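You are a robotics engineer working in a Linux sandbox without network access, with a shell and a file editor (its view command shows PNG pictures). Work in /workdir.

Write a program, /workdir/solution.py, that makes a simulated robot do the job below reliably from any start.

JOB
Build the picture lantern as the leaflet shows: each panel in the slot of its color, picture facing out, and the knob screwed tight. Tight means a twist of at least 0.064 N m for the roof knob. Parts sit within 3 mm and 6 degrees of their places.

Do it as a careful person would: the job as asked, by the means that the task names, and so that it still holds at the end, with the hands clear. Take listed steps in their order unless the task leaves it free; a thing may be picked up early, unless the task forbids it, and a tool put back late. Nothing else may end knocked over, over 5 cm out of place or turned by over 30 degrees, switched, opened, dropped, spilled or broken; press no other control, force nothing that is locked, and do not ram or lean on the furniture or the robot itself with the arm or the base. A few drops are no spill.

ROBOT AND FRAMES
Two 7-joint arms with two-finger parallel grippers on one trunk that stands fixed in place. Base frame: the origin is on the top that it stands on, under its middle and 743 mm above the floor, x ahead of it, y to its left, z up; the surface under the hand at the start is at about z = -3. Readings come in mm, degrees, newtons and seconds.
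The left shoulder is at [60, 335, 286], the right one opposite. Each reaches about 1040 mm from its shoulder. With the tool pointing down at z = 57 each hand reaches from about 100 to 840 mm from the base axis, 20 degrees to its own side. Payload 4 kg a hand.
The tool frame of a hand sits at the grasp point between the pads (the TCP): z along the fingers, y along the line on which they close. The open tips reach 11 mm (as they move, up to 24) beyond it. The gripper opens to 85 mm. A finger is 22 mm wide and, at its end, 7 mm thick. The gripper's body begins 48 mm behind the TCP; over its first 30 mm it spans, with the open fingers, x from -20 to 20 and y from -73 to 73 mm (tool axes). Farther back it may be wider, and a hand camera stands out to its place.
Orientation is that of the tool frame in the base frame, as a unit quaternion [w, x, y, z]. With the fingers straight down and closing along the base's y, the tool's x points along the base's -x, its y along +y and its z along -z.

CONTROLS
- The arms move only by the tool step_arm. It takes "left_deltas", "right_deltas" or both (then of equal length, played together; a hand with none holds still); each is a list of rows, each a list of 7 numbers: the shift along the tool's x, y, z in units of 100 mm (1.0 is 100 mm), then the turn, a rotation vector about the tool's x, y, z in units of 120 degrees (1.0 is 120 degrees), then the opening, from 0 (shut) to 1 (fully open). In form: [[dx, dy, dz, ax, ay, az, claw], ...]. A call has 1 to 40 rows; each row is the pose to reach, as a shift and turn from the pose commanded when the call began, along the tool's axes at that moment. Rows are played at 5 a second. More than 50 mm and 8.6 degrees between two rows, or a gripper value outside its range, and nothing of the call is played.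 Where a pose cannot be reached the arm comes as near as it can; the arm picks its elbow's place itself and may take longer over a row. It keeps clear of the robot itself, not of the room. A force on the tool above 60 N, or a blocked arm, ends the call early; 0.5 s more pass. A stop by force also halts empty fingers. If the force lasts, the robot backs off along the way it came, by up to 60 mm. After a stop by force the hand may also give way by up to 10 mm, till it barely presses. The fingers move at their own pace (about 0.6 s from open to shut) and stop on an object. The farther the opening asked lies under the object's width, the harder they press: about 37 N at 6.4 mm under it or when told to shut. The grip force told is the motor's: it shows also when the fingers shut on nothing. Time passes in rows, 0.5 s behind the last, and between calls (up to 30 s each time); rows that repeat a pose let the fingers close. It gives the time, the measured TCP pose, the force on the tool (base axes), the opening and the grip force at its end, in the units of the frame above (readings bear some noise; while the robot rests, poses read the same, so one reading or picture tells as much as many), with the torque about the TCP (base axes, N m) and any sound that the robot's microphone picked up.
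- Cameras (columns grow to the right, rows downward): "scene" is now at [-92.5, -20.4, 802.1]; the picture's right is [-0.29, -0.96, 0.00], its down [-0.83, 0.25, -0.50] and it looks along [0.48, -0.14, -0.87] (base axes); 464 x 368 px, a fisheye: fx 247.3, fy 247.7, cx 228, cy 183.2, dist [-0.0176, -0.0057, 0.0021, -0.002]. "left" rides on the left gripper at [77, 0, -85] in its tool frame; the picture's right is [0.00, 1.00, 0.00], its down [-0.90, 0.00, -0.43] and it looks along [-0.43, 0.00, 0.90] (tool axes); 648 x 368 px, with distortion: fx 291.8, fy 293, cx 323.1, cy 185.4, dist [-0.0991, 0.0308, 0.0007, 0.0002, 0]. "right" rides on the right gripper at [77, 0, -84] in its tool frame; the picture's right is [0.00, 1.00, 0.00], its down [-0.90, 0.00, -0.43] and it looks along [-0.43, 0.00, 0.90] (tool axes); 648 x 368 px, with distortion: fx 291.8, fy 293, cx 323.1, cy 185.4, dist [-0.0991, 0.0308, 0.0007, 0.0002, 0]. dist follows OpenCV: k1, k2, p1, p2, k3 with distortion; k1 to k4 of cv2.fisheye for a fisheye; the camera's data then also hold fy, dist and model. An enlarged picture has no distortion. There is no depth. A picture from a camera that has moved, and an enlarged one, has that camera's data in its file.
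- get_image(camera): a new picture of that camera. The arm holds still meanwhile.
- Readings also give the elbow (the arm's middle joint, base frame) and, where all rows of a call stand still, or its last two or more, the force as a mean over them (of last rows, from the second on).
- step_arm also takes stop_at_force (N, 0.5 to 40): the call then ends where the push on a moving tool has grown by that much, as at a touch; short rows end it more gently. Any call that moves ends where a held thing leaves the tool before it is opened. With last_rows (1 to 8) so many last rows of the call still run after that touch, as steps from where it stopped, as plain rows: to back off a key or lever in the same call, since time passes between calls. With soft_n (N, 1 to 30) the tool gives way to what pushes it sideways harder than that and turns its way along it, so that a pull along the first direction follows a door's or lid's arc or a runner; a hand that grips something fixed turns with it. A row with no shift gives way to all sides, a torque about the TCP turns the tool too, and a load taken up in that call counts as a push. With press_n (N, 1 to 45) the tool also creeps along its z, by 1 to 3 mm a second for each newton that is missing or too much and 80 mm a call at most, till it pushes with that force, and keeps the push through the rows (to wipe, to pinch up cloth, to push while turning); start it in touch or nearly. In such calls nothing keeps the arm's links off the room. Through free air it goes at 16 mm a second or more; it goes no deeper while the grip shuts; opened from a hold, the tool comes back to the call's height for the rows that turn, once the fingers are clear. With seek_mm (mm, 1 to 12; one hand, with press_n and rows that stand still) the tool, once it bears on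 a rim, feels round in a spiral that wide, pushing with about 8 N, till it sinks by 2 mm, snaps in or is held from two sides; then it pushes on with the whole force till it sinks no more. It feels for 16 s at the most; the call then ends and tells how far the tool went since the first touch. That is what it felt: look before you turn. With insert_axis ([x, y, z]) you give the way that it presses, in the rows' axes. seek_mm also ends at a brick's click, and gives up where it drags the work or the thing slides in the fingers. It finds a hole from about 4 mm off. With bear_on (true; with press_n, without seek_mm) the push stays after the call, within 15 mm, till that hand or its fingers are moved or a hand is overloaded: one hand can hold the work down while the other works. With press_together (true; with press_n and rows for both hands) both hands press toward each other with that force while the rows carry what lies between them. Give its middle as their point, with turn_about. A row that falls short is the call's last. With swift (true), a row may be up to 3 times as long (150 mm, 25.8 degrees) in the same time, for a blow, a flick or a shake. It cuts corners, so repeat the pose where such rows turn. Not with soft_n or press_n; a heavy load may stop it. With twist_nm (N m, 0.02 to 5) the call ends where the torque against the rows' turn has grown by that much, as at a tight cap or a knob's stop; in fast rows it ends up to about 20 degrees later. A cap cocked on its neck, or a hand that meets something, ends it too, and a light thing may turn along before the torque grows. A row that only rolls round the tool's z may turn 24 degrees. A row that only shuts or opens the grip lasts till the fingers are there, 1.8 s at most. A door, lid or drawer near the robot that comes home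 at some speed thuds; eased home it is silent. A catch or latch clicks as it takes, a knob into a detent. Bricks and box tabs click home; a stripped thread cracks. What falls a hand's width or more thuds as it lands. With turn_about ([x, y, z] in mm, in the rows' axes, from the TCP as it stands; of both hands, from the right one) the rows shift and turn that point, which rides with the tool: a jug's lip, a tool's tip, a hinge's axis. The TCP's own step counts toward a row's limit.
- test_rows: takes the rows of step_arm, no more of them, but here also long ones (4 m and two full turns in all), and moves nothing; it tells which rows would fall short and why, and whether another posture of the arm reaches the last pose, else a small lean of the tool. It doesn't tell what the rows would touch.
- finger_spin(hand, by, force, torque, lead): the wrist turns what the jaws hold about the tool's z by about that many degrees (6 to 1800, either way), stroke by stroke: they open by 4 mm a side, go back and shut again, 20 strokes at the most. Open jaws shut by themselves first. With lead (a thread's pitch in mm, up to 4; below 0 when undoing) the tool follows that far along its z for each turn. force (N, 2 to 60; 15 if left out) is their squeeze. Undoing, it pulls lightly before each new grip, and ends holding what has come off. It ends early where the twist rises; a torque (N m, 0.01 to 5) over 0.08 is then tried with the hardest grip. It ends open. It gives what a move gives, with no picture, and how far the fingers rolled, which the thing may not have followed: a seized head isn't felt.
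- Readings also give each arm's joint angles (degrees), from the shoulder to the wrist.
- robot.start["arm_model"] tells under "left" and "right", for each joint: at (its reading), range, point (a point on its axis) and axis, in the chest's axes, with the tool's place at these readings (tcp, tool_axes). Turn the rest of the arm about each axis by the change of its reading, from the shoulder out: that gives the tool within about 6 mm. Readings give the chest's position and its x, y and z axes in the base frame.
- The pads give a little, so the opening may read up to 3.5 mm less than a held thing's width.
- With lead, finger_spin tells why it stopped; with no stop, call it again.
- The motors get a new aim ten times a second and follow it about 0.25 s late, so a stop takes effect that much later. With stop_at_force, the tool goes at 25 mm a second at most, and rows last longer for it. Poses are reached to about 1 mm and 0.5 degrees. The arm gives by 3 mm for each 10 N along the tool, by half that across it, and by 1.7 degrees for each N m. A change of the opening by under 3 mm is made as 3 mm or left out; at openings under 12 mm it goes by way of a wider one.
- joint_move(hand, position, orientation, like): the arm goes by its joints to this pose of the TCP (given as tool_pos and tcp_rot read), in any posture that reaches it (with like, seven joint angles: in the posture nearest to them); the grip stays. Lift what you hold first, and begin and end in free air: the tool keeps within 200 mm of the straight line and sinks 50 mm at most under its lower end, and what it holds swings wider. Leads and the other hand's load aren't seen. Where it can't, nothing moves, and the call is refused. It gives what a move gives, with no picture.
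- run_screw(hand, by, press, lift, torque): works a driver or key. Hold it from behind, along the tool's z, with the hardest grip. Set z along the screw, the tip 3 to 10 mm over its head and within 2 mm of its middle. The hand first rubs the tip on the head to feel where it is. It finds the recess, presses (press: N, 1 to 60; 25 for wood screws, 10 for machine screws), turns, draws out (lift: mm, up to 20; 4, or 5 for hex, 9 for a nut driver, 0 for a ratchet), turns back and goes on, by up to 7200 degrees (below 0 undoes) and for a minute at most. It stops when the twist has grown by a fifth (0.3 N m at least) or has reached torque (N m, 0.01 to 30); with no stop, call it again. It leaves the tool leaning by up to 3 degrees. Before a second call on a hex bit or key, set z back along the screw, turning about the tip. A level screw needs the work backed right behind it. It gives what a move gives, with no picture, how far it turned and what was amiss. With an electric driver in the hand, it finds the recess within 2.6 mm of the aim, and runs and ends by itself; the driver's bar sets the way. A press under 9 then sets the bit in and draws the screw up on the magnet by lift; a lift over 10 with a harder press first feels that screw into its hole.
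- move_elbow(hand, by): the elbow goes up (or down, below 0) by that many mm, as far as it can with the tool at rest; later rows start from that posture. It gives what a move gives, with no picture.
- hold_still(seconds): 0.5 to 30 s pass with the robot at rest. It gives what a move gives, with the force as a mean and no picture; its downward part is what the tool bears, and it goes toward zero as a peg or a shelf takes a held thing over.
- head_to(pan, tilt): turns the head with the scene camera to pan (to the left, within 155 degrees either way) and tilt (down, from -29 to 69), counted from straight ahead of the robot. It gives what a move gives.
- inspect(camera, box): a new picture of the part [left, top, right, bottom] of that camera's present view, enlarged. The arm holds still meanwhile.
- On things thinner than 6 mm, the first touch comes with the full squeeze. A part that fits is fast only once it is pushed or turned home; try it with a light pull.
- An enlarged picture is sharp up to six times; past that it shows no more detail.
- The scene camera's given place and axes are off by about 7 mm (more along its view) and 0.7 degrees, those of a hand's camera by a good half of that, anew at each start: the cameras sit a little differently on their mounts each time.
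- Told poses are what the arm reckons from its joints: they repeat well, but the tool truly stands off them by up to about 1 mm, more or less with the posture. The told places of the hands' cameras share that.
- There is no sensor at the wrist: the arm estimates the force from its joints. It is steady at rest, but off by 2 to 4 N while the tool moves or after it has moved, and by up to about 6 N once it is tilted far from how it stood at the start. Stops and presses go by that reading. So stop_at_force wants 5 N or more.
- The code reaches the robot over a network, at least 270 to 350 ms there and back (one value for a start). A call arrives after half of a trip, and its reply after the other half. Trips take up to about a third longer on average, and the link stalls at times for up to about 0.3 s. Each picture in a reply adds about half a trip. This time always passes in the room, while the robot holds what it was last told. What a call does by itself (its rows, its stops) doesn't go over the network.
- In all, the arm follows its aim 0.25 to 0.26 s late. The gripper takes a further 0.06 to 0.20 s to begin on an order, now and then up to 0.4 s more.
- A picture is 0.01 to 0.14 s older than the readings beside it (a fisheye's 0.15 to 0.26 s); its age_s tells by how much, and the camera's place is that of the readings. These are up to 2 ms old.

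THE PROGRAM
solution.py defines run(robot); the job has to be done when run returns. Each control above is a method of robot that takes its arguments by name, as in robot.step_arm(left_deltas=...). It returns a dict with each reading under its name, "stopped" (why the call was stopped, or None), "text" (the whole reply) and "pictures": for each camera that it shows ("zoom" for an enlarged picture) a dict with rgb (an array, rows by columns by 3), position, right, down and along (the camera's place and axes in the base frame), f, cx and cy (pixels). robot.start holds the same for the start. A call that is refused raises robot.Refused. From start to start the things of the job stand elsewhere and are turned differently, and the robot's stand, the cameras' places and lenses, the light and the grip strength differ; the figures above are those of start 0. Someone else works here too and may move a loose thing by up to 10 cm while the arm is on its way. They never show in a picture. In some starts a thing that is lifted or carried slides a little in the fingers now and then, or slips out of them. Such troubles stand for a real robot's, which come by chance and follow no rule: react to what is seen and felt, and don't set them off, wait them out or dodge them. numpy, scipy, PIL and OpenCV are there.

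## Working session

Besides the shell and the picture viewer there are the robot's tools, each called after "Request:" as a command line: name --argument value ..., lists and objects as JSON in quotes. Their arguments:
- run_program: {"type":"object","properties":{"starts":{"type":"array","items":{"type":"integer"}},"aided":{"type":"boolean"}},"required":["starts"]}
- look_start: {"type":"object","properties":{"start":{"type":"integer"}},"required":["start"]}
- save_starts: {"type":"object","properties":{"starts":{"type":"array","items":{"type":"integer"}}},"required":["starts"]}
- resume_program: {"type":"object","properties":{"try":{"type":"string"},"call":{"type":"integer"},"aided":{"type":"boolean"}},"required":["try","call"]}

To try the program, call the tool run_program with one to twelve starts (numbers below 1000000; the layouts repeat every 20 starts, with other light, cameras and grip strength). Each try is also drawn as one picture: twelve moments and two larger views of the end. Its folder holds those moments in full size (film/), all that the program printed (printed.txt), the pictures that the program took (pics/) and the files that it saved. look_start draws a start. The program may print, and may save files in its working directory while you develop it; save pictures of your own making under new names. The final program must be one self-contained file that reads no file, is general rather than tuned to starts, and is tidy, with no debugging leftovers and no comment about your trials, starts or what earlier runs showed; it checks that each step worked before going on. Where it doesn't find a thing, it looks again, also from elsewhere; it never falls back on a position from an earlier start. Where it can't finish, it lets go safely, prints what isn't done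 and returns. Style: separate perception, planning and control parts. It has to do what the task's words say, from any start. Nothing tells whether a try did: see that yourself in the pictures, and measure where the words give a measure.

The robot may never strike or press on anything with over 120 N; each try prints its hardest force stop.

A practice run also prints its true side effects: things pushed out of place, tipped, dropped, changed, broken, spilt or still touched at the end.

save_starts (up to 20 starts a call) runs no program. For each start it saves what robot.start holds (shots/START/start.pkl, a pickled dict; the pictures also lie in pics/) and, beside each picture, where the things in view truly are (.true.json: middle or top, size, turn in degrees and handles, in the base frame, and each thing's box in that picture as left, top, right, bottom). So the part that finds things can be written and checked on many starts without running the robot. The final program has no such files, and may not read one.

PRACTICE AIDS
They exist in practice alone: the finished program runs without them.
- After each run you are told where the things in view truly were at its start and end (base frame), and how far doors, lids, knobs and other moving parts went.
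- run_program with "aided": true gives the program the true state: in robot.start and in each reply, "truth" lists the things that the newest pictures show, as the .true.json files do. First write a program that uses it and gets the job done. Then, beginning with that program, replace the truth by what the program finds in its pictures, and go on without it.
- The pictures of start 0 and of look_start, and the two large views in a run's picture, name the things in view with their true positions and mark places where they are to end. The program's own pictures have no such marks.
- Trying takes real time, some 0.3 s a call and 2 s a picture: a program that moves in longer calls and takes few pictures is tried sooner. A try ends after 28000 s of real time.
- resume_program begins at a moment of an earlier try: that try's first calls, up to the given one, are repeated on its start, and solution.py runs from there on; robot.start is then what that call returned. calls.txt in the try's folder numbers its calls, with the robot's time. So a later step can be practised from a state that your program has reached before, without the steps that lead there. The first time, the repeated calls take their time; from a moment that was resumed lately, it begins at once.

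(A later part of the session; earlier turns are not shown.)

```bash
cd /workdir; cat src/40_search.py src/50_camera.py src/60_reach.py
```

```text
# ======================================================================================
# Perception: searching pictures for the parts
# ======================================================================================
# For each colour: hue, saturation and value, each as (none below, full from, full to, none above).

PALETTE = {
    "orange": ((-10, 4, 24, 34), (0.4, 0.58, 1, 2), (15, 45, 255, 256)),
    "amber": ((22, 32, 50, 60), (0.4, 0.62, 1, 2), (15, 45, 255, 256)),
    "yellow": ((32, 42, 64, 78), (0.35, 0.55, 1, 2), (15, 45, 255, 256)),
    "green": ((75, 100, 155, 175), (0.2, 0.4, 1, 2), (10, 30, 255, 256)),
    "blue": ((185, 203, 230, 255), (0.25, 0.45, 1, 2), (10, 30, 255, 256)),
    "brown": ((-25, 0, 34, 50), (0.08, 0.22, 0.72, 0.9), (8, 25, 135, 185)),
    "beige": ((-61, -60, 300, 301), (-1, 0, 0.42, 0.58), (10, 30, 255, 256)),
    "white": ((-61, -60, 300, 301), (-1, 0, 0.2, 0.36), (50, 110, 255, 256)),
}
TEMPLATE_RADIUS = 32  # pixels
EDGE_BINS = 8


def likeness(rgb, colour):
    """How well each pixel of a picture fits a colour, from 0 to 1."""
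    hue, saturation, value = cv2.split(cv2.cvtColor(rgb, cv2.COLOR_RGB2HSV))
    levels = ((hue + 60) % 360 - 60, saturation, value)
    return np.prod([np.interp(level, steps, [0, 1, 1, 0]) for level, steps in zip(levels, PALETTE[colour])], axis=0)


def paint_match(part, pose, views, others=()):
    """How well the views show the part's colours where the pose has them, from 0 to 1."""
    shown = []
    for colour, points in part.paint.items():
        points, found = apply(pose, points), []
        for view in views:
            pixels = view.project(points)
            seen = view.contains(pixels) & unhidden(points, view.eye, others)
            found.extend(likeness(sample(view.rgb, pixels[None]), colour)[0, seen])
        shown += [found] if found else []
    return float(np.sqrt(np.mean(shown[0]) * np.concatenate(shown).mean())) if shown else 0.0


def credit(breadth):
    """How much a match counts: a part seen edge-on, or mostly hidden, matches any stripe."""
    return np.interp(breadth, [0.1, 0.6], [0.68, 1])


def exposure(shape, pose, view, others):
    """The breadth that the view shows of the shape."""
    seen = unhidden(apply(pose, shape.probes[::4]), view.eye, others)
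    return seen.mean() * shape.breadth(apply(inv(pose), view.eye) - shape.middle)


@lru_cache(maxsize=8)
def templates(part, distance):
    """The part's looks from all sides: its turns in a camera, and (channel, row, column) of its features in each."""
    shape, turns, features = part.shape, [], []
    paint = np.vstack(list(part.paint.values()))
    channels = np.repeat(EDGE_BINS + np.arange(len(part.paint)), [len(points) for points in part.paint.values()])
    step = 12 if part.folds else 18
    for polar in range(0, 181, step):
        count = int(30 * np.sin(np.radians(polar)) / part.folds) + 1 if part.folds else 1
        for spin in np.arange(count) * 360 / max(part.folds, 1) / count:
            side = turn(y=180 - polar) @ turn(z=spin)
            pose = shift(z=distance) @ side @ shift(*-shape.middle)
            index = shape.visible(inv(pose)[:3, 3])
            index = index[np.linspace(0, len(index) - 1, 64).astype(int)]
            local = apply(pose, np.vstack([shape.points[index] + shape.tangents[index], shape.points[index], paint]))
            flat = (local[:, 0] + 1j * local[:, 1]) / local[:, 2] * distance * TEMPLATE_RADIUS / shape.radius
            for roll in range(0, 360, 10 if part.folds else step):
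                ahead, spots = np.split(flat * np.exp(1j * np.radians(roll)), [64])
                bins = np.round(np.angle(ahead - spots[:64]) / np.pi * EDGE_BINS) % EDGE_BINS
                turns.append(turn(z=roll) @ side)
                features.append(np.c_[np.r_[bins, channels], spots.imag, spots.real].round().astype(np.int16))
    return np.array(turns), np.array(features)


def feature_maps(rgb, colours):
    """For each edge direction and each colour, how well the picture shows it at or near each pixel."""
    tones = rgb @ OPPONENT.T
    slope = (cv2.Sobel(tones, -1, 1, 0) + 1j * cv2.Sobel(tones, -1, 0, 1)) / 8
    edges = []
    for direction in np.exp(-1j * np.pi * np.arange(EDGE_BINS) / EDGE_BINS):
        turned = slope * direction
        contrast = np.maximum(norm(turned.imag, axis=2) - 1.5 * norm(turned.real, axis=2), 0)
        edges.append(cv2.GaussianBlur(cv2.dilate(contrast / (contrast + 5), np.ones((3, 3))), (0, 0), 0.8))
    clutter = cv2.GaussianBlur(np.mean(edges, axis=0), (0, 0), 5)
    maps = [np.maximum(edge - 0.5 * clutter, 0) for edge in edges] + [likeness(rgb, colour) for colour in colours]
    return (255 * np.array(maps)).astype(np.uint8)


def best_spots(maps, features, reach):
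    """For each template, its best score in the maps and the (row, column) by which it is shifted there."""
    windows = np.lib.stride_tricks.sliding_window_view(maps, (2 * reach + 1,) * 2, axis=(1, 2))[..., ::2, ::2]
    scores, spots = [], []
    for batch in np.array_split(features, len(features) // 50 + 1):
        sums = np.zeros((2, len(batch), reach + 1, reach + 1), np.uint16)
        for channel, row, column in batch.transpose(1, 2, 0):
            sums[int(channel[0] >= EDGE_BINS)] += windows[channel, row, column]
        totals = (sums[0] // 80 * (50 + sums[1] // (batch.shape[1] - 64))).reshape(len(batch), -1)
        scores.extend(totals.max(axis=1))
        spots.extend(totals.argmax(axis=1))
    return np.array(scores) / 52000, 2 * np.transpose(np.divmod(spots, reach + 1))


def search(part, view, point, span, most_tilt=180):
    """(score, pose) of the best matches whose middle lies about level with the point and within span of it."""
    distance, scale = norm(point - view.eye), TEMPLATE_RADIUS / part.shape.radius
    reach, border = 2 * int(span * scale / 2), TEMPLATE_RADIUS + 8
    camera = placed(swing(view.pose[:3, 2], point - view.eye) @ view.pose, view.eye)
    rows, columns = np.mgrid[-reach - border:reach + border + 1, -reach - border:reach + border + 1] / scale
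    plane = apply(camera, np.dstack([columns, rows, np.full(rows.shape, distance)]))
    pixels = view.project(plane)
    smooth = cv2.GaussianBlur(view.rgb, (0, 0), max(0.5, 0.5 * view.scale(point) / scale))
    maps = feature_maps(sample(smooth, pixels), part.paint) * view.contains(pixels, 0)

    turns, features = templates(part, round(2 ** (round(2 * np.log2(distance)) / 2)))
    allowed = (camera @ turns)[:, 2, 2] >= np.cos(np.radians(most_tilt))
    turns, features = turns[allowed], features[allowed] + np.int16([0, border, border])
    scores, spots = best_spots(maps, features, reach)
    scores *= credit(part.shape.breadth(turns[:, 2, :3]))
    matches = []
    for k in np.argsort(-scores)[:60]:
        ray = plane[tuple(border + spots[k])] - view.eye
        middle = view.eye + ray * (point[2] - view.eye[2]) / min(ray[2], -1)
        matches.append((scores[k], placed(camera @ turns[k], middle) @ shift(*-part.shape.middle)))
    return matches


@dataclass
class Sighting:
    pose: np.ndarray
    edges: float
    paint: float
    exposure: float

    @property
    def match(self):
        """Ranks poses that lie close together."""
        return self.edges * np.interp(self.paint, [0, 0.6, 1], [0.2, 0.8, 1])

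    @property
    def merit(self):
        """Ranks poses that may differ in every way."""
        return self.match * credit(self.exposure)


def best_fit(part, starts, views, others, doubt=(5, 5, 5, 10, 10, 10), slack=0.0, retries=12, by="match"):
    """The best of the fits from the start poses and from poses strewn round the best one."""
    def attempt(start, reach):
        fit = fit_edges(part.shape, start, views, others, reach, doubt, slack)
        return Sighting(fit.pose, fit.support, paint_match(part, fit.pose, views, others),
                        max(exposure(part.shape, fit.pose, view, others) for view in views))

    best = max((attempt(start, 2 + part.shape.radius / 20) for start in starts), key=attrgetter(by))
    middle = shift(*part.shape.middle)
    spread = np.minimum(np.repeat([1.6, 110 / part.shape.radius], 3), np.array(doubt) / 2)
    for step in np.random.default_rng(0).normal(size=(retries, 6)) * spread:
        if best.edges > 0.93:
            break
        best = max(best, attempt(best.pose @ middle @ nudge(step) @ inv(middle), 2.0), key=attrgetter(by))
    return best


def recognise(part, view, point, others, most_tilt=180):
    """The part's best pose near a point, from one view."""
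    starts = [pose for _, pose in search(part, view, point, 14 + part.shape.radius / 3, most_tilt)[:12]]
    if part.pose is not None and norm(part.middle - point) < 5:
        starts.append(part.pose)
    return best_fit(part, starts, [view], others, doubt=(10, 10, 10, 15, 15, 15), retries=6, by="merit")


def picture_side(pose, views, others):
    """Above 0 if the views show a panel's picture on its +x side, or its blank back on the other."""
    ys, zs = np.meshgrid(np.linspace(-22, 22, 45), np.linspace(24, 68, 45))
    points = apply(pose, np.dstack([0 * ys, ys, zs]))
    vote = 0.0
    for view in views:
        facing = unit(view.eye - points[22, 22]) @ pose[:3, 0]
        pixels = view.project(points)
        seen = view.contains(pixels) & unhidden(points.reshape(-1, 3), view.eye, others).reshape(ys.shape)
        if abs(facing) > 0.25 and seen.mean() > 0.7:
            grey = cv2.GaussianBlur(sample(view.tones, pixels)[..., 0], (0, 0), 0.7)
            drawn = grey < 0.83 * cv2.morphologyEx(grey, cv2.MORPH_CLOSE, np.ones((21, 21)))
            vote += facing * np.clip(drawn[seen].mean() - 0.08, -0.08, 0.12)
    return vote


class Camera:
    """Takes enlarged pictures of places; carrier() gives the pose of what the camera rides on."""

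    def __init__(self, robot, name, picture, carrier=lambda: np.eye(4)):
        self.robot, self.name, self.lens, self.carrier = robot, name, picture, carrier
        self.mount = inv(carrier()) @ camera_pose(picture)
        self.correction = np.eye(4)

    @property
    def pose(self):
        return self.carrier() @ self.mount @ self.correction

    def raw_pixels(self, local):
        lens, zero = self.lens, np.zeros(3)
        matrix = np.array([[lens["f"], 0, lens["cx"]], [0, lens.get("fy", lens["f"]), lens["cy"]], [0, 0, 1.0]])
        project = cv2.fisheye.projectPoints if lens.get("model") == "fisheye" else cv2.projectPoints
        return project(local[None], zero, zero, matrix, np.array(lens.get("dist", [0] * 4), float))[0].reshape(-1, 2)

    def look(self, point, radius):
        """A view of what lies within the radius of a point, or None if the point is out of sight."""
        local = apply(inv(self.pose), point)
        size = np.array(self.lens["rgb"].shape[1::-1])
        if local[2] < 0.6 * norm(local[:2]):
            return None
        centre, *rim = self.raw_pixels(np.vstack([local, local + ring(radius, 0, 16)]))
        if (centre < 8).any() or (centre > size - 8).any():
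            return None
        half = np.maximum(np.abs(rim - centre).max(axis=0), size / 12)
        box = np.r_[np.maximum(centre - half, 0), np.minimum(centre + half, size)].round().astype(int)
        return View(self.robot.inspect(camera=self.name, box=box.tolist())["pictures"]["zoom"], self.correction)


def calibrate(sightings):
    """The error of a camera's mount and the pose of the level base, from (told camera pose, fitted base) pairs."""
    def unpack(x):
        return nudge(x[:6]), shift(*x[6:9]) @ turn(z=x[9])

    def misses(x):
        correction, base = unpack(x)
        steps = [step_between(base, told @ correction @ inv(told) @ seen) for told, seen in sightings]
        return np.r_[(np.array(steps) / [0.3, 0.3, 0.5, 0.4, 0.4, 0.1]).ravel(), x[:6] / [5, 5, 5, 1, 1, 1]]

    first = sightings[0][1]
    return unpack(least_squares(misses, np.r_[np.zeros(6), first[:3, 3], heading(first[:3, 0])], loss="soft_l1").x)


# ======================================================================================
# Planning: reach, routes and viewpoints
# ======================================================================================

def lean(tool):
    """The tool's angle from pointing straight down."""
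    return 180 - tilt(tool)


class ArmModel:
    """Closed-form kinematics of an arm that keeps its elbow up."""

    def __init__(self, start, side):
        model = start["arm_model"][side]
        joints = np.array(model["point"])
        self.mirror = HANDS[side]
        self.shoulder = joints[1] + start["chest position"]
        self.upper, self.fore = norm(joints[3] - joints[1]), norm(joints[5] - joints[3])
        self.hand = norm(model["tcp"] - joints[5])
        self.parked = shift(*self.shoulder + [350, 130 * self.mirror, 20]) @ turn(z=180) @ DOWN

    def wrist(self, tool):
        """The wrist's place, from the shoulder."""
        return tool[..., :3, 3] - self.hand * tool[..., :3, 2] - self.shoulder

    def posture(self, tool):
        """The seven joint angles, for one tool pose or an array of them."""
        def undone(axis, about_z, about_y):
            level = (axis[..., 0] + 1j * axis[..., 1]) * np.exp(-1j * np.radians(about_z))
            upright = (axis[..., 2] + 1j * level.real) * np.exp(-1j * np.radians(about_y))
            return np.stack([upright.imag, level.imag, upright.real], axis=-1)

        wrist = self.wrist(tool)
        span = np.clip(norm(wrist, axis=-1), self.upper - self.fore + 1, self.upper + self.fore - 1)
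        bend = np.degrees(np.arccos((span**2 - self.upper**2 - self.fore**2) / (2 * self.upper * self.fore)))
        rise = np.degrees(np.arccos((span**2 + self.upper**2 - self.fore**2) / (2 * self.upper * span)))
        bearing, pitch = heading(wrist), zenith(wrist) - rise
        across, along = (undone(tool[..., :3, k], bearing, pitch + bend) for k in (0, 2))
        swivel, flex = wrap(2 * heading(along)) / 2, zenith(along) * np.sign(along[..., 0])
        roll = heading(-undone(across, swivel, flex))
        return np.array([-self.mirror * bearing, pitch, 0 * pitch, bend, self.mirror * swivel, flex, self.mirror * roll])

    def strain(self, tool):
        """A cost that grows towards the joints' limits and is infinite out of reach."""
        bearing, _, _, bend, swivel, flex, roll = self.posture(tool)
        twist = wrap(swivel + roll)
        roll = twist - swivel * np.minimum(1, abs(flex) / 30)
        room = np.array([(143.5 - bend) / 6, (bend - 18) / 25, (112 - abs(flex)) / 20, (120 - abs(bearing)) / 20,
                         (165 - np.maximum(abs(roll), abs(twist))) / 50])
        return np.where(room < 0, np.inf, np.maximum(0, 1 - room) ** 2).sum(axis=0) + 0.2 * (twist / 180) ** 2

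    def awkwardness(self, point):
        """How badly a point suits this arm for work from above."""
        away = point - self.shoulder
        return min(self.strain(shift(*point) @ turn(z=heading(away) + 180) @ DOWN), 3) + norm(away) / 200

    def sweep(self, start, end, last_joint, bulge, straight):
        """Poses from start to end, straight or round the shoulder; the wrist rolls the way that it is free to."""
        def describe(tool, near=0.0):
            wrist, slant = self.wrist(tool), swing(-UP, tool[:3, 2])
            roll = near + wrap(heading((slant.T @ tool)[:3, 0]) - heading(wrist) - near)
            return [*tool[:3, 3], norm(wrist[:2]), heading(wrist), roll, *turn_vector(slant)]

        def poses(count):
            states = np.linspace(describe(start, -self.mirror * last_joint), describe(end), count)
            for phase, (x, y, z, radius, bearing, roll, *slant) in zip(np.linspace(0, np.pi, count), states):
                tool, outwards = turn(*slant) @ turn(z=bearing + roll + 180) @ DOWN, turn(z=bearing)[:3, 0]
                if not straight:
                    x, y, _ = self.shoulder + radius * outwards + self.hand * tool[:3, 2]
                yield shift(*bulge * np.sin(phase) * outwards + [x, y, z]) @ tool

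        steps = np.array([gap(a, b) for a, b in itertools.pairwise(poses(9))])
        return list(poses(int(8 * (steps / [38, 7.5]).max()) + 2))


def plan_route(model, start, last_joint, end, moving, bodies, floor):
    """Up, across as low over the floor as is clear, and down; or None. moving: the hand and its load, in the tool's frame."""
    def room(tool, body, enough):
        return min(clearance(shape, tool @ pose, [body], enough) for shape, pose in moving)

    lowest = max(min(start[2, 3], end[2, 3]), floor)
    wide, narrow = [20] * len(bodies), [min(room(start, body, 5), room(end, body, 5)) - 1 for body in bodies]
    detours = sorted(itertools.product(range(0, 260, 20), (0, -70, 70, -150, 150)), key=lambda d: d[0] + abs(d[1]))
    for margins, (rise, bulge) in itertools.product((wide, narrow), detours):
        ends = (shift(z=max(0, lowest + rise - tool[2, 3])) @ tool for tool in (start, end))
        path = model.sweep(*ends, last_joint, bulge, straight=len(moving) > 1)
        in_reach = np.isfinite(model.strain(np.array(path))).tolist()
        if in_reach == sorted(in_reach) and all(
                room(tool, body, margin) >= margin for tool in path[:0:-1] for body, margin in zip(bodies, margins)):
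            return path + [end]
    return None


def plan_viewpoints(model, mount, points, screens, bodies, wish, partner=None):
    """Clear tool poses, well apart, whose camera sees the points; the best first.

    wish: azimuth, elevation and distance of the camera; partner: another eye, whose line of sight is best crossed.
    """
    (azimuth, elevation, distance), centre, options, offered = wish, points.mean(axis=0), [], []
    for offset, (rise, stretch) in itertools.product(range(-180, 180, 15), ((0, 1), (12, 1), (0, 0.85), (8, 1.2))):
        camera = shift(*centre) @ turn(z=azimuth + offset - 90) @ turn(x=90 + elevation + rise) @ shift(z=-stretch * distance)
        tool = camera @ inv(mount)
        hidden = 1 - unhidden(points, camera[:3, 3], screens).mean()
        in_line = 0 if partner is None else np.cos(np.radians(azimuth + offset - heading(partner - centre))) ** 4
        options.append((model.strain(tool) + (offset / 70) ** 2 + rise / 20 + 4 * abs(stretch - 1) + 6 * hidden + 2 * in_line, tool))
    for cost, tool in sorted(options, key=lambda option: option[0]):
        if np.isfinite(cost) and all(gap(tool, other)[0] > 90 for other in offered) and clearance(gripper(85), tool, bodies) > 22:
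            offered.append(tool)
            yield tool
```

```bash
cd /workdir; cat src/65_grasp.py src/70_control.py
```

```text
# ======================================================================================
# Planning: grips, places and ways into the seats
# ======================================================================================

STANDOFF = 55.0  # how far from a grip the hand begins its approach
HEADROOM = 180.0  # the least height at which an empty hand crosses the board
AIMS = [(0, 0), (1, 0), (-1, 0), (0, 1), (0, -1), (1.8, 0), (-1.8, 0)]  # tried in turn while a part sticks on a rim


@dataclass
class Grip:
    tool: np.ndarray  # the tool's pose in the part's frame
    width: float
    opening: float  # on the way there
    cost: float


@dataclass
class Transfer:
    side: str
    grip: Grip
    place: Place
    cost: float


def pinches(frame, pitch, width, cost):
    """Grips that close along the frame's y with its origin 4 mm inside the finger tips, opened wide or narrow."""
    tool = frame @ turn(y=pitch) @ DOWN @ shift(z=4 - finger_reach(width))
    openings = {min(width + 8, 85): 0.4, min(width + 22, 85): 0.0}
    return [Grip(tool, width, opening, cost + extra) for opening, extra in openings.items()]


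def panel_grips():
    """By the faces, deep or at the rim, and by opposite edges."""
    for spin, pitch in itertools.product(SIDES[1::2], range(-90, 91, 15)):
        yield from pinches(shift(z=44) @ spin @ turn(y=pitch) @ shift(z=6), 0, 4, abs(pitch) / 30)
    for spin, rim, pitch in itertools.product(SIDES[1::2], range(0, 360, 45), range(-45, 46, 15)):
        point = np.round(turn(y=rim)[:3, 2]) * [22, 0, 29]
        yield from pinches(shift(z=40) @ spin @ shift(*point), rim + pitch, 4, 2.5)
    for quarter, spin, face, pitch in itertools.product(range(4), SIDES[::2], (1, -1), range(0, 91, 15)):
        sine, cosine = turn(y=pitch)[[0, 2], 2]
        for depth, along in itertools.product((1.2, 5, 9), (22, 4, -14)):
            frame = shift(z=40) @ turn(x=90 * quarter) @ spin @ shift(face * (11 * cosine + 4 * sine - depth), 0, along)
            yield from pinches(frame, face * pitch, (66, 80)[quarter % 2], 3 + quarter % 2 - depth / 9 - along / 100)


def roof_grips():
    """By the chimney, and from below by the plug."""
    for spin, pitch in itertools.product(SIDES, range(-90, 91, 15)):
        yield from pinches(spin @ shift(6 * (pitch / 90) ** 3, 0, 35 + abs(pitch) / 12), pitch, 25.4, abs(pitch) / 40)
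    for spin, pitch in itertools.product(SIDES, range(-45, 46, 15)):
        sine, cosine = turn(y=abs(pitch))[[0, 2], 2]
        yield from pinches(spin @ shift(z=8.7 - 4 * cosine - 11 * sine), 180 + pitch, 67, 3 + abs(pitch) / 30)


def round_grips(low, high, width):
    """Across the diameter, at heights from low to high."""
    for spin, pitch in itertools.product(range(0, 360, 15), range(-120, 121, 15)):
        z = np.interp(abs(pitch), [0, 20, 50, 90], [low, high, high, low])
        yield from pinches(shift(z=z) @ turn(z=spin), pitch, width, abs(pitch) / 60)


def knob_grips():
    """Across the diameter, and from end to end."""
    yield from round_grips(6, 9.5, 25.5)
    for spin, pitch in itertools.product(SIDES[1::2], range(-45, 46, 15)):
        yield from pinches(shift(z=11.85) @ turn(y=90) @ spin, pitch, 23.7, 4)


def grips_of(part):
    """All the ways to hold a part; those of a round part are counted from its highest side."""
    if part.folds:
        return list(panel_grips() if part.shape is PANEL else roof_grips())
    grips = round_grips(11, 14, 36) if part.shape is LIGHT else knob_grips()
    return [replace(grip, tool=turn(z=heading(part.pose[2, :3])) @ grip.tool) for grip in grips]


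def free_spots(part, bench, count=4):
    """Places on the board, in the base's frame, that have the most room round them."""
    spots = np.array(list(itertools.product((-20, 10, 40), (-200, -160, -120, 120, 160, 200), [0.0])))
    room = np.min([shape.distance(apply(inv(pose) @ bench.board, spots + 8 * UP)) for shape, pose in bench.standing(part)], axis=0)
    chosen = []
    for spot in spots[np.argsort(-room)]:
        if all(norm(spot - other) > 65 for other in chosen):
            chosen.append(spot)
    return [bench.board_turn @ shift(*spot) for spot in chosen[:count]]


def rests_of(part, bench, attitude, cost):
    """(cost, place) where the part can be let go on the bare board, in this attitude and facing any way."""
    pose = placed(attitude, np.zeros(3)) @ shift(*-part.shape.middle)
    pose = shift(z=2 - apply(pose, part.shape.corners)[:, 2].min()) @ pose
    places = [Place(bench.base, spot @ turn(z=spin) @ pose) for spot in free_spots(part, bench) for spin in range(0, 360, 30)]
    return [(cost, place) for place in places if clearance(part.shape, place.pose, bench.standing(part)) > 15]


def stages_of(part, bench):
    """Lists of (cost, place), each one grip farther from the goal: the seat, upright, lying, and just out of a corner."""
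    def tilted(degrees, cost):
        return rests_of(part, bench, turn(y=-degrees) @ turn(z=-heading(part.pose[2, :3])), cost)

    yield [(0.0, part.seat.turned(spin)) for spin in range(0, 360, {0: 15, 4: 90}.get(part.folds, 360))]
    if part.shape is PANEL:
        racks = [rack for rack in bench.racks() if clearance(PANEL, rack.pose, bench.standing(part, rack)) > 5]
        slots = [(6.0, Place(rack, np.eye(4), 10)) for rack in racks] + [(6.5, replace(part.seat, final=False))]
        yield [(cost, slot.turned(spin)) for cost, slot in slots for spin in (0, 180)]
        yield rests_of(part, bench, turn(y=-90 * np.sign(part.pose[2, 0])), 2)
    else:
        yield tilted(0, 6) + tilted(12, 6.4) + tilted(32 if part.shape is ROOF else 24, 8)
        yield tilted(135 if part.shape is ROOF else 90, 2)
    yield tilted(tilt(part.pose), 25)


def lifted(pose):
    """A part's pose once it is free of what it stood in or on."""
    return shift(*26 * (pose[:3, 2] if tilt(pose) < 10 else UP)) @ pose


def fallen(part, bench):
    """A dropped part's pose when it first strikes something."""
    pose, bodies = part.pose, bench.obstacles(part)
    while pose[2, 3] > bench.board[2, 3] and (room := clearance(part.shape, pose, bodies)) > 1:
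        pose = shift(z=-room) @ pose
    return pose


def hovering(part, place):
    """The part's pose over a place; it touches nothing there even if it has slid in the fingers."""
    outside = 10 * (part.shape is PANEL and place.final)
    return shift(z=place.depth + max(part.slide + 4, 22)) @ place.pose @ shift(outside)


def way_in(place):
    """A part's poses from just over the rim down into its place, wiggling where it enters."""
    rim = place.pose @ shift(z=place.depth)
    wiggle = [shift(*ring(0.5, z, 5)[k % 5]) for k, z in enumerate(np.arange(0.5, -2.5, -0.15))]
    return [rim @ pose for pose in (shift(z=3), *wiggle, shift(z=-3), shift(z=-place.depth - 0.5))]


def cheapest(costs, extras):
    """The index of about the lowest entry of an array of costs, or None; the extras are added to it only as needed.

    An extra is (axes, function): a further cost that is dear to work out and depends on the index along these axes.
    """
    priorities, added = costs.copy(), set()
    while np.isfinite(priorities.min(initial=np.inf)):
        index = np.unravel_index(priorities.argmin(), costs.shape)
        for axes, extra in extras:
            key = [index[axis] for axis in axes]
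            if (extra, *key) not in added:
                added.add((extra, *key))
                entries, more = tuple(i if axis in axes else slice(None) for axis, i in enumerate(index)), extra(*key)
                costs[entries] += more
                priorities[entries] += more - 0.15
                break
        else:
            return index
    return None


class TransferPlanner:
    """Chooses the hand, grip and place that bring a part to its seat, or else to where it can be gripped better."""

    def __init__(self, part, bench, models, grips, failures=()):
        """failures: (hand, tool pose) of picks that came to nothing; grips near them are shunned."""
        self.part, self.bench, self.models, self.grips, self.failures = part, bench, models, grips, failures
        self.holds = np.array([grip.tool for grip in grips])
        self.standing, self.obstacles = bench.standing(part), bench.obstacles(part)

    def plan(self, first_stage=0):
        """The best transfer from where the part is, or None."""
        plans, nearer = [], None
        for stage, places in enumerate(stages_of(self.part, self.bench)):
            if any(plan.cost < 8 * stage for plan in plans):
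                break
            if stage >= first_stage and (plan := self.best(self.part.pose, places, nearer if stage == 2 else None)):
                plans.append(plan)
            nearer = places
        return min(plans, key=lambda plan: plan.cost, default=None)

    def best(self, pose, places, onward=None):
        """The best transfer from a pose to one of the places, and from there on to one of the onward places."""
        def pick_cost(grip):
            return self.crowding(pose, self.grips[grip], self.grips[grip].opening, 1 / 6)

        def place_cost(grip, place):
            return self.crowding(places[place][1].pose, self.grips[grip], min(self.grips[grip].width + 10, 85), 1)

        def route_cost(side, grip, place):
            return self.route_cost(self.models[sides[side]], pose, self.grips[grip], places[place][1])

        def onward_cost(place):
            plan = self.best(places[place][1].pose, onward)
            return plan.cost - bounds[place] if plan else np.inf

        pose, sides = shift(z=-clearance(self.part.shape, pose, self.bench.ground, 0)) @ pose, list(self.models)
        costs = self.reach_costs(pose, places)
        extras = [((1,), pick_cost), ((1, 2), place_cost), ((0, 1, 2), route_cost)]
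        if onward is not None:
            bounds = [self.reach_costs(place.pose, onward).min(initial=np.inf) for _, place in places]
            costs += bounds
            extras.insert(2, ((2,), onward_cost))
        index = cheapest(costs, extras)
        return index and Transfer(sides[index[0]], self.grips[index[1]], places[index[2]][1], costs[index])

    def reach_costs(self, pose, places):
        """For each hand, grip and place, the cost of the transfer as far as it is quick to work out."""
        def reach_cost(model, tools):
            cost = model.strain(tools) + model.strain(tools @ shift(z=-STANDOFF)) + (lean(tools) / 50) ** 4 + lean(tools) / 100
            return np.where((lean(tools) < 62) & np.isfinite(model.strain(shift(z=90) @ tools)), cost, np.inf)

        costs = np.full((len(self.models), len(self.grips), len(places)), np.inf)
        usable = lean(pose @ self.holds) < 62
        if any(place.final for _, place in places):
            # The knob is screwed about the tool's axis, and a panel's edges must stay free.
            usable &= (lean(self.holds) < (1 if self.part.shape is KNOB else 50)) & [grip.width < 60 for grip in self.grips]
        holds, goals = self.holds[usable], np.reshape([place.pose for _, place in places], (-1, 4, 4))
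        for row, (side, model) in zip(costs, self.models.items()):
            picks = np.array([grip.cost for grip in self.grips])[usable] + reach_cost(model, pose @ holds)
            for hand, tool in self.failures:
                unlike = norm((pose @ holds - tool) / [0.6, 0.6, 0.6, 15], axis=(1, 2))
                picks += (1.5 if hand == side else 0.7) * np.exp(-unlike)
            row[usable] = picks[:, None] + reach_cost(model, goals @ holds[:, None]) + [cost for cost, _ in places]
        return costs + norm(goals[:, :3, 3] - pose[:3, 3], axis=1) / 300

    def crowding(self, pose, grip, opening, dread):
        """A cost that grows as the hand, in this grip and on its way to it, comes near other things or the verge."""
        hand, tool = gripper(round(opening)), pose @ grip.tool
        deepest = tool @ shift(z=finger_reach(grip.width) - finger_reach(opening))
        room = clearance(hand, deepest, self.obstacles, 1)
        if room < -0.5:
            return np.inf
        standoff = tool @ shift(z=-STANDOFF)
        way = [deepest, tool @ shift(z=-STANDOFF / 2), standoff, shift(z=50) @ standoff, shift(z=100) @ standoff]
        beside = min(clearance(hand, step, self.standing, 15) for step in way)
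        if beside < -0.5:
            return np.inf
        trespass = 6 - min(clearance(hand, step, self.bench.verge, 6) for step in (tool, standoff))
        return 1 - room + (1 - beside / 15) ** 2 + dread * trespass + (trespass / 10) ** 2

    def route_cost(self, model, pose, grip, place):
        """Infinite unless there is a way to the grip and on to the place."""
        bodies, level = self.obstacles + self.bench.verge, self.bench.board[2, 3]
        moving = [(gripper(round(grip.opening)), np.eye(4)), (self.part.shape, inv(grip.tool))]
        legs = ((model.parked, pose @ grip.tool @ shift(z=-STANDOFF), moving[:1], level + HEADROOM),
                (lifted(pose) @ grip.tool, hovering(self.part, place) @ grip.tool, moving, level))
        routes = (plan_route(model, start, model.posture(start)[-1], end, load, bodies, floor) for start, end, load, floor in legs)
        return 0.0 if all(routes) else np.inf


# ======================================================================================
# Control
# ======================================================================================

class Trouble(Exception):
    """A step did not work."""


class NoWay(Trouble):
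    """No clear route was found, and nothing has moved."""


class Arm:
    """Moves one hand and keeps its latest reading."""

    def __init__(self, robot, side):
        self.robot, self.side, self.reading = robot, side, robot.start
        self.model = ArmModel(robot.start, side)
        self.camera = Camera(robot, side, robot.start["pictures"][side], lambda: self.tool)
        self.opening = 85.0

    @property
    def tool(self):
        pose = shift(*self.reading[f"{self.side}_tool_pos"])
        pose[:3, :3] = Rotation.from_quat(np.roll(self.reading[f"{self.side}_tcp_rot"], -1)).as_matrix()
        return pose

    @property
    def width(self):
        return self.reading[f"{self.side}_gripper_width"]

    @property
    def loaded(self):
        squeezing = self.reading[f"{self.side}_grip_force"] > 5 and self.width > self.opening + 2
        return squeezing and "left the tool" not in str(self.reading.get("stopped"))

    @property
    def joints(self):
        return self.reading[f"{self.side}_joint angles"]

    @property
    def elbow_swing(self):
        """How far the upper arm is rolled out of the usual posture."""
        return abs(self.joints[2])

    @property
    def parked(self):
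        return max(gap(self.tool, self.model.parked)) < 10

    @property
    def body(self):
        return gripper(round(self.width)), self.tool

    def call(self, control, **arguments):
        """Runs one of the robot's controls. Returns why it stopped early, or None."""
        try:
            self.reading = control(**arguments)
        except self.robot.Refused as refusal:
            raise Trouble(f"the {self.side} arm refused a move: {refusal}") from refusal
        return self.reading["stopped"]

    def follow(self, poses, pace=45.0, **options):
        """Goes through the poses, at most pace mm a row. Returns why it stopped early, or None."""
        path = [self.tool]
        for start, end in itertools.pairwise([self.tool, *poses]):
            step = step_between(start, end)
            count = int(max(norm(step[:3]) / pace, norm(step[3:]) / 8)) + 1
            path += [start @ nudge(step * (k + 1) / count) for k in range(count)]
        for first in range(0, len(path) - 1, 40):
            steps = np.array([step_between(path[first], pose) for pose in path[first + 1:first + 41]])
            rows = np.c_[steps[:, :3] / 100, steps[:, 3:] / 120, np.full(len(steps), self.opening / 85)]
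            if stopped := self.call(self.robot.step_arm, **{f"{self.side}_deltas": rows.tolist()}, **options):
                return stopped
        return None

    def move(self, poses, **options):
        """Goes through the poses in free air and checks that it got there."""
        stopped = self.follow(poses, **options)
        if stopped:
            raise Trouble(f"the {self.side} hand was stopped: {stopped}")
        if max(gap(self.tool, poses[-1])) > 2:
            self.follow(poses[-1:], **options)
        if max(gap(self.tool, poses[-1])) > 4:
            raise Trouble(f"the {self.side} hand fell short")

    def feel_to(self, target):
        """Goes slowly and exactly to the target unless it touches something. Returns how far it stayed off."""
        for _ in range(3):
            touched = self.follow([target], pace=5, stop_at_force=8)
            if touched or gap(self.tool, target)[0] < 0.9:
                break
        return gap(self.tool, target)[0]

    def travel(self, target, bodies, floor, load=()):
        """Goes over the bodies to the target; load holds what is carried, in the tool's frame."""
        moving = [(gripper(round(max(self.width, self.opening))), np.eye(4)), *load]
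        if self.elbow_swing > 30:
            self.call(self.robot.move_elbow, hand=self.side, by=200)
        route = plan_route(self.model, self.tool, self.joints[-1], target, moving, bodies, floor)
        if route is None:
            raise NoWay(f"the {self.side} hand has no clear way")
        if clearance(moving[0][0], target, bodies) > 0:
            self.move(route)
        else:
            self.move(route[:-1])
            self.move(route[-1:], pace=5, stop_at_force=8)

    def untangle(self):
        """Goes up, by its joints into the usual posture, and down to the parking place."""
        goal = shift(z=90) @ self.model.parked
        self.follow([placed(self.tool, np.r_[self.tool[:2, 3], goal[2, 3]])], pace=25)
        self.call(self.robot.joint_move, hand=self.side, position=goal[:3, 3].tolist(), like=self.model.posture(goal).tolist(),
                  orientation=np.roll(Rotation.from_matrix(goal[:3, :3]).as_quat(), 1).tolist())
        self.move([self.model.parked])

    def set_opening(self, opening):
        self.opening = float(np.clip(opening, 0, 85))
        self.follow([self.tool] * 2)

    def screw(self):
        """Turns the knob on by one stroke and lets go of it. Returns whether the full twist was reached."""
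        stopped = self.call(self.robot.finger_spin, hand=self.side, by=120, lead=THREAD_PITCH, torque=KNOB_TORQUE)
        self.opening = 38.0
        return "torque asked" in str(stopped)
```

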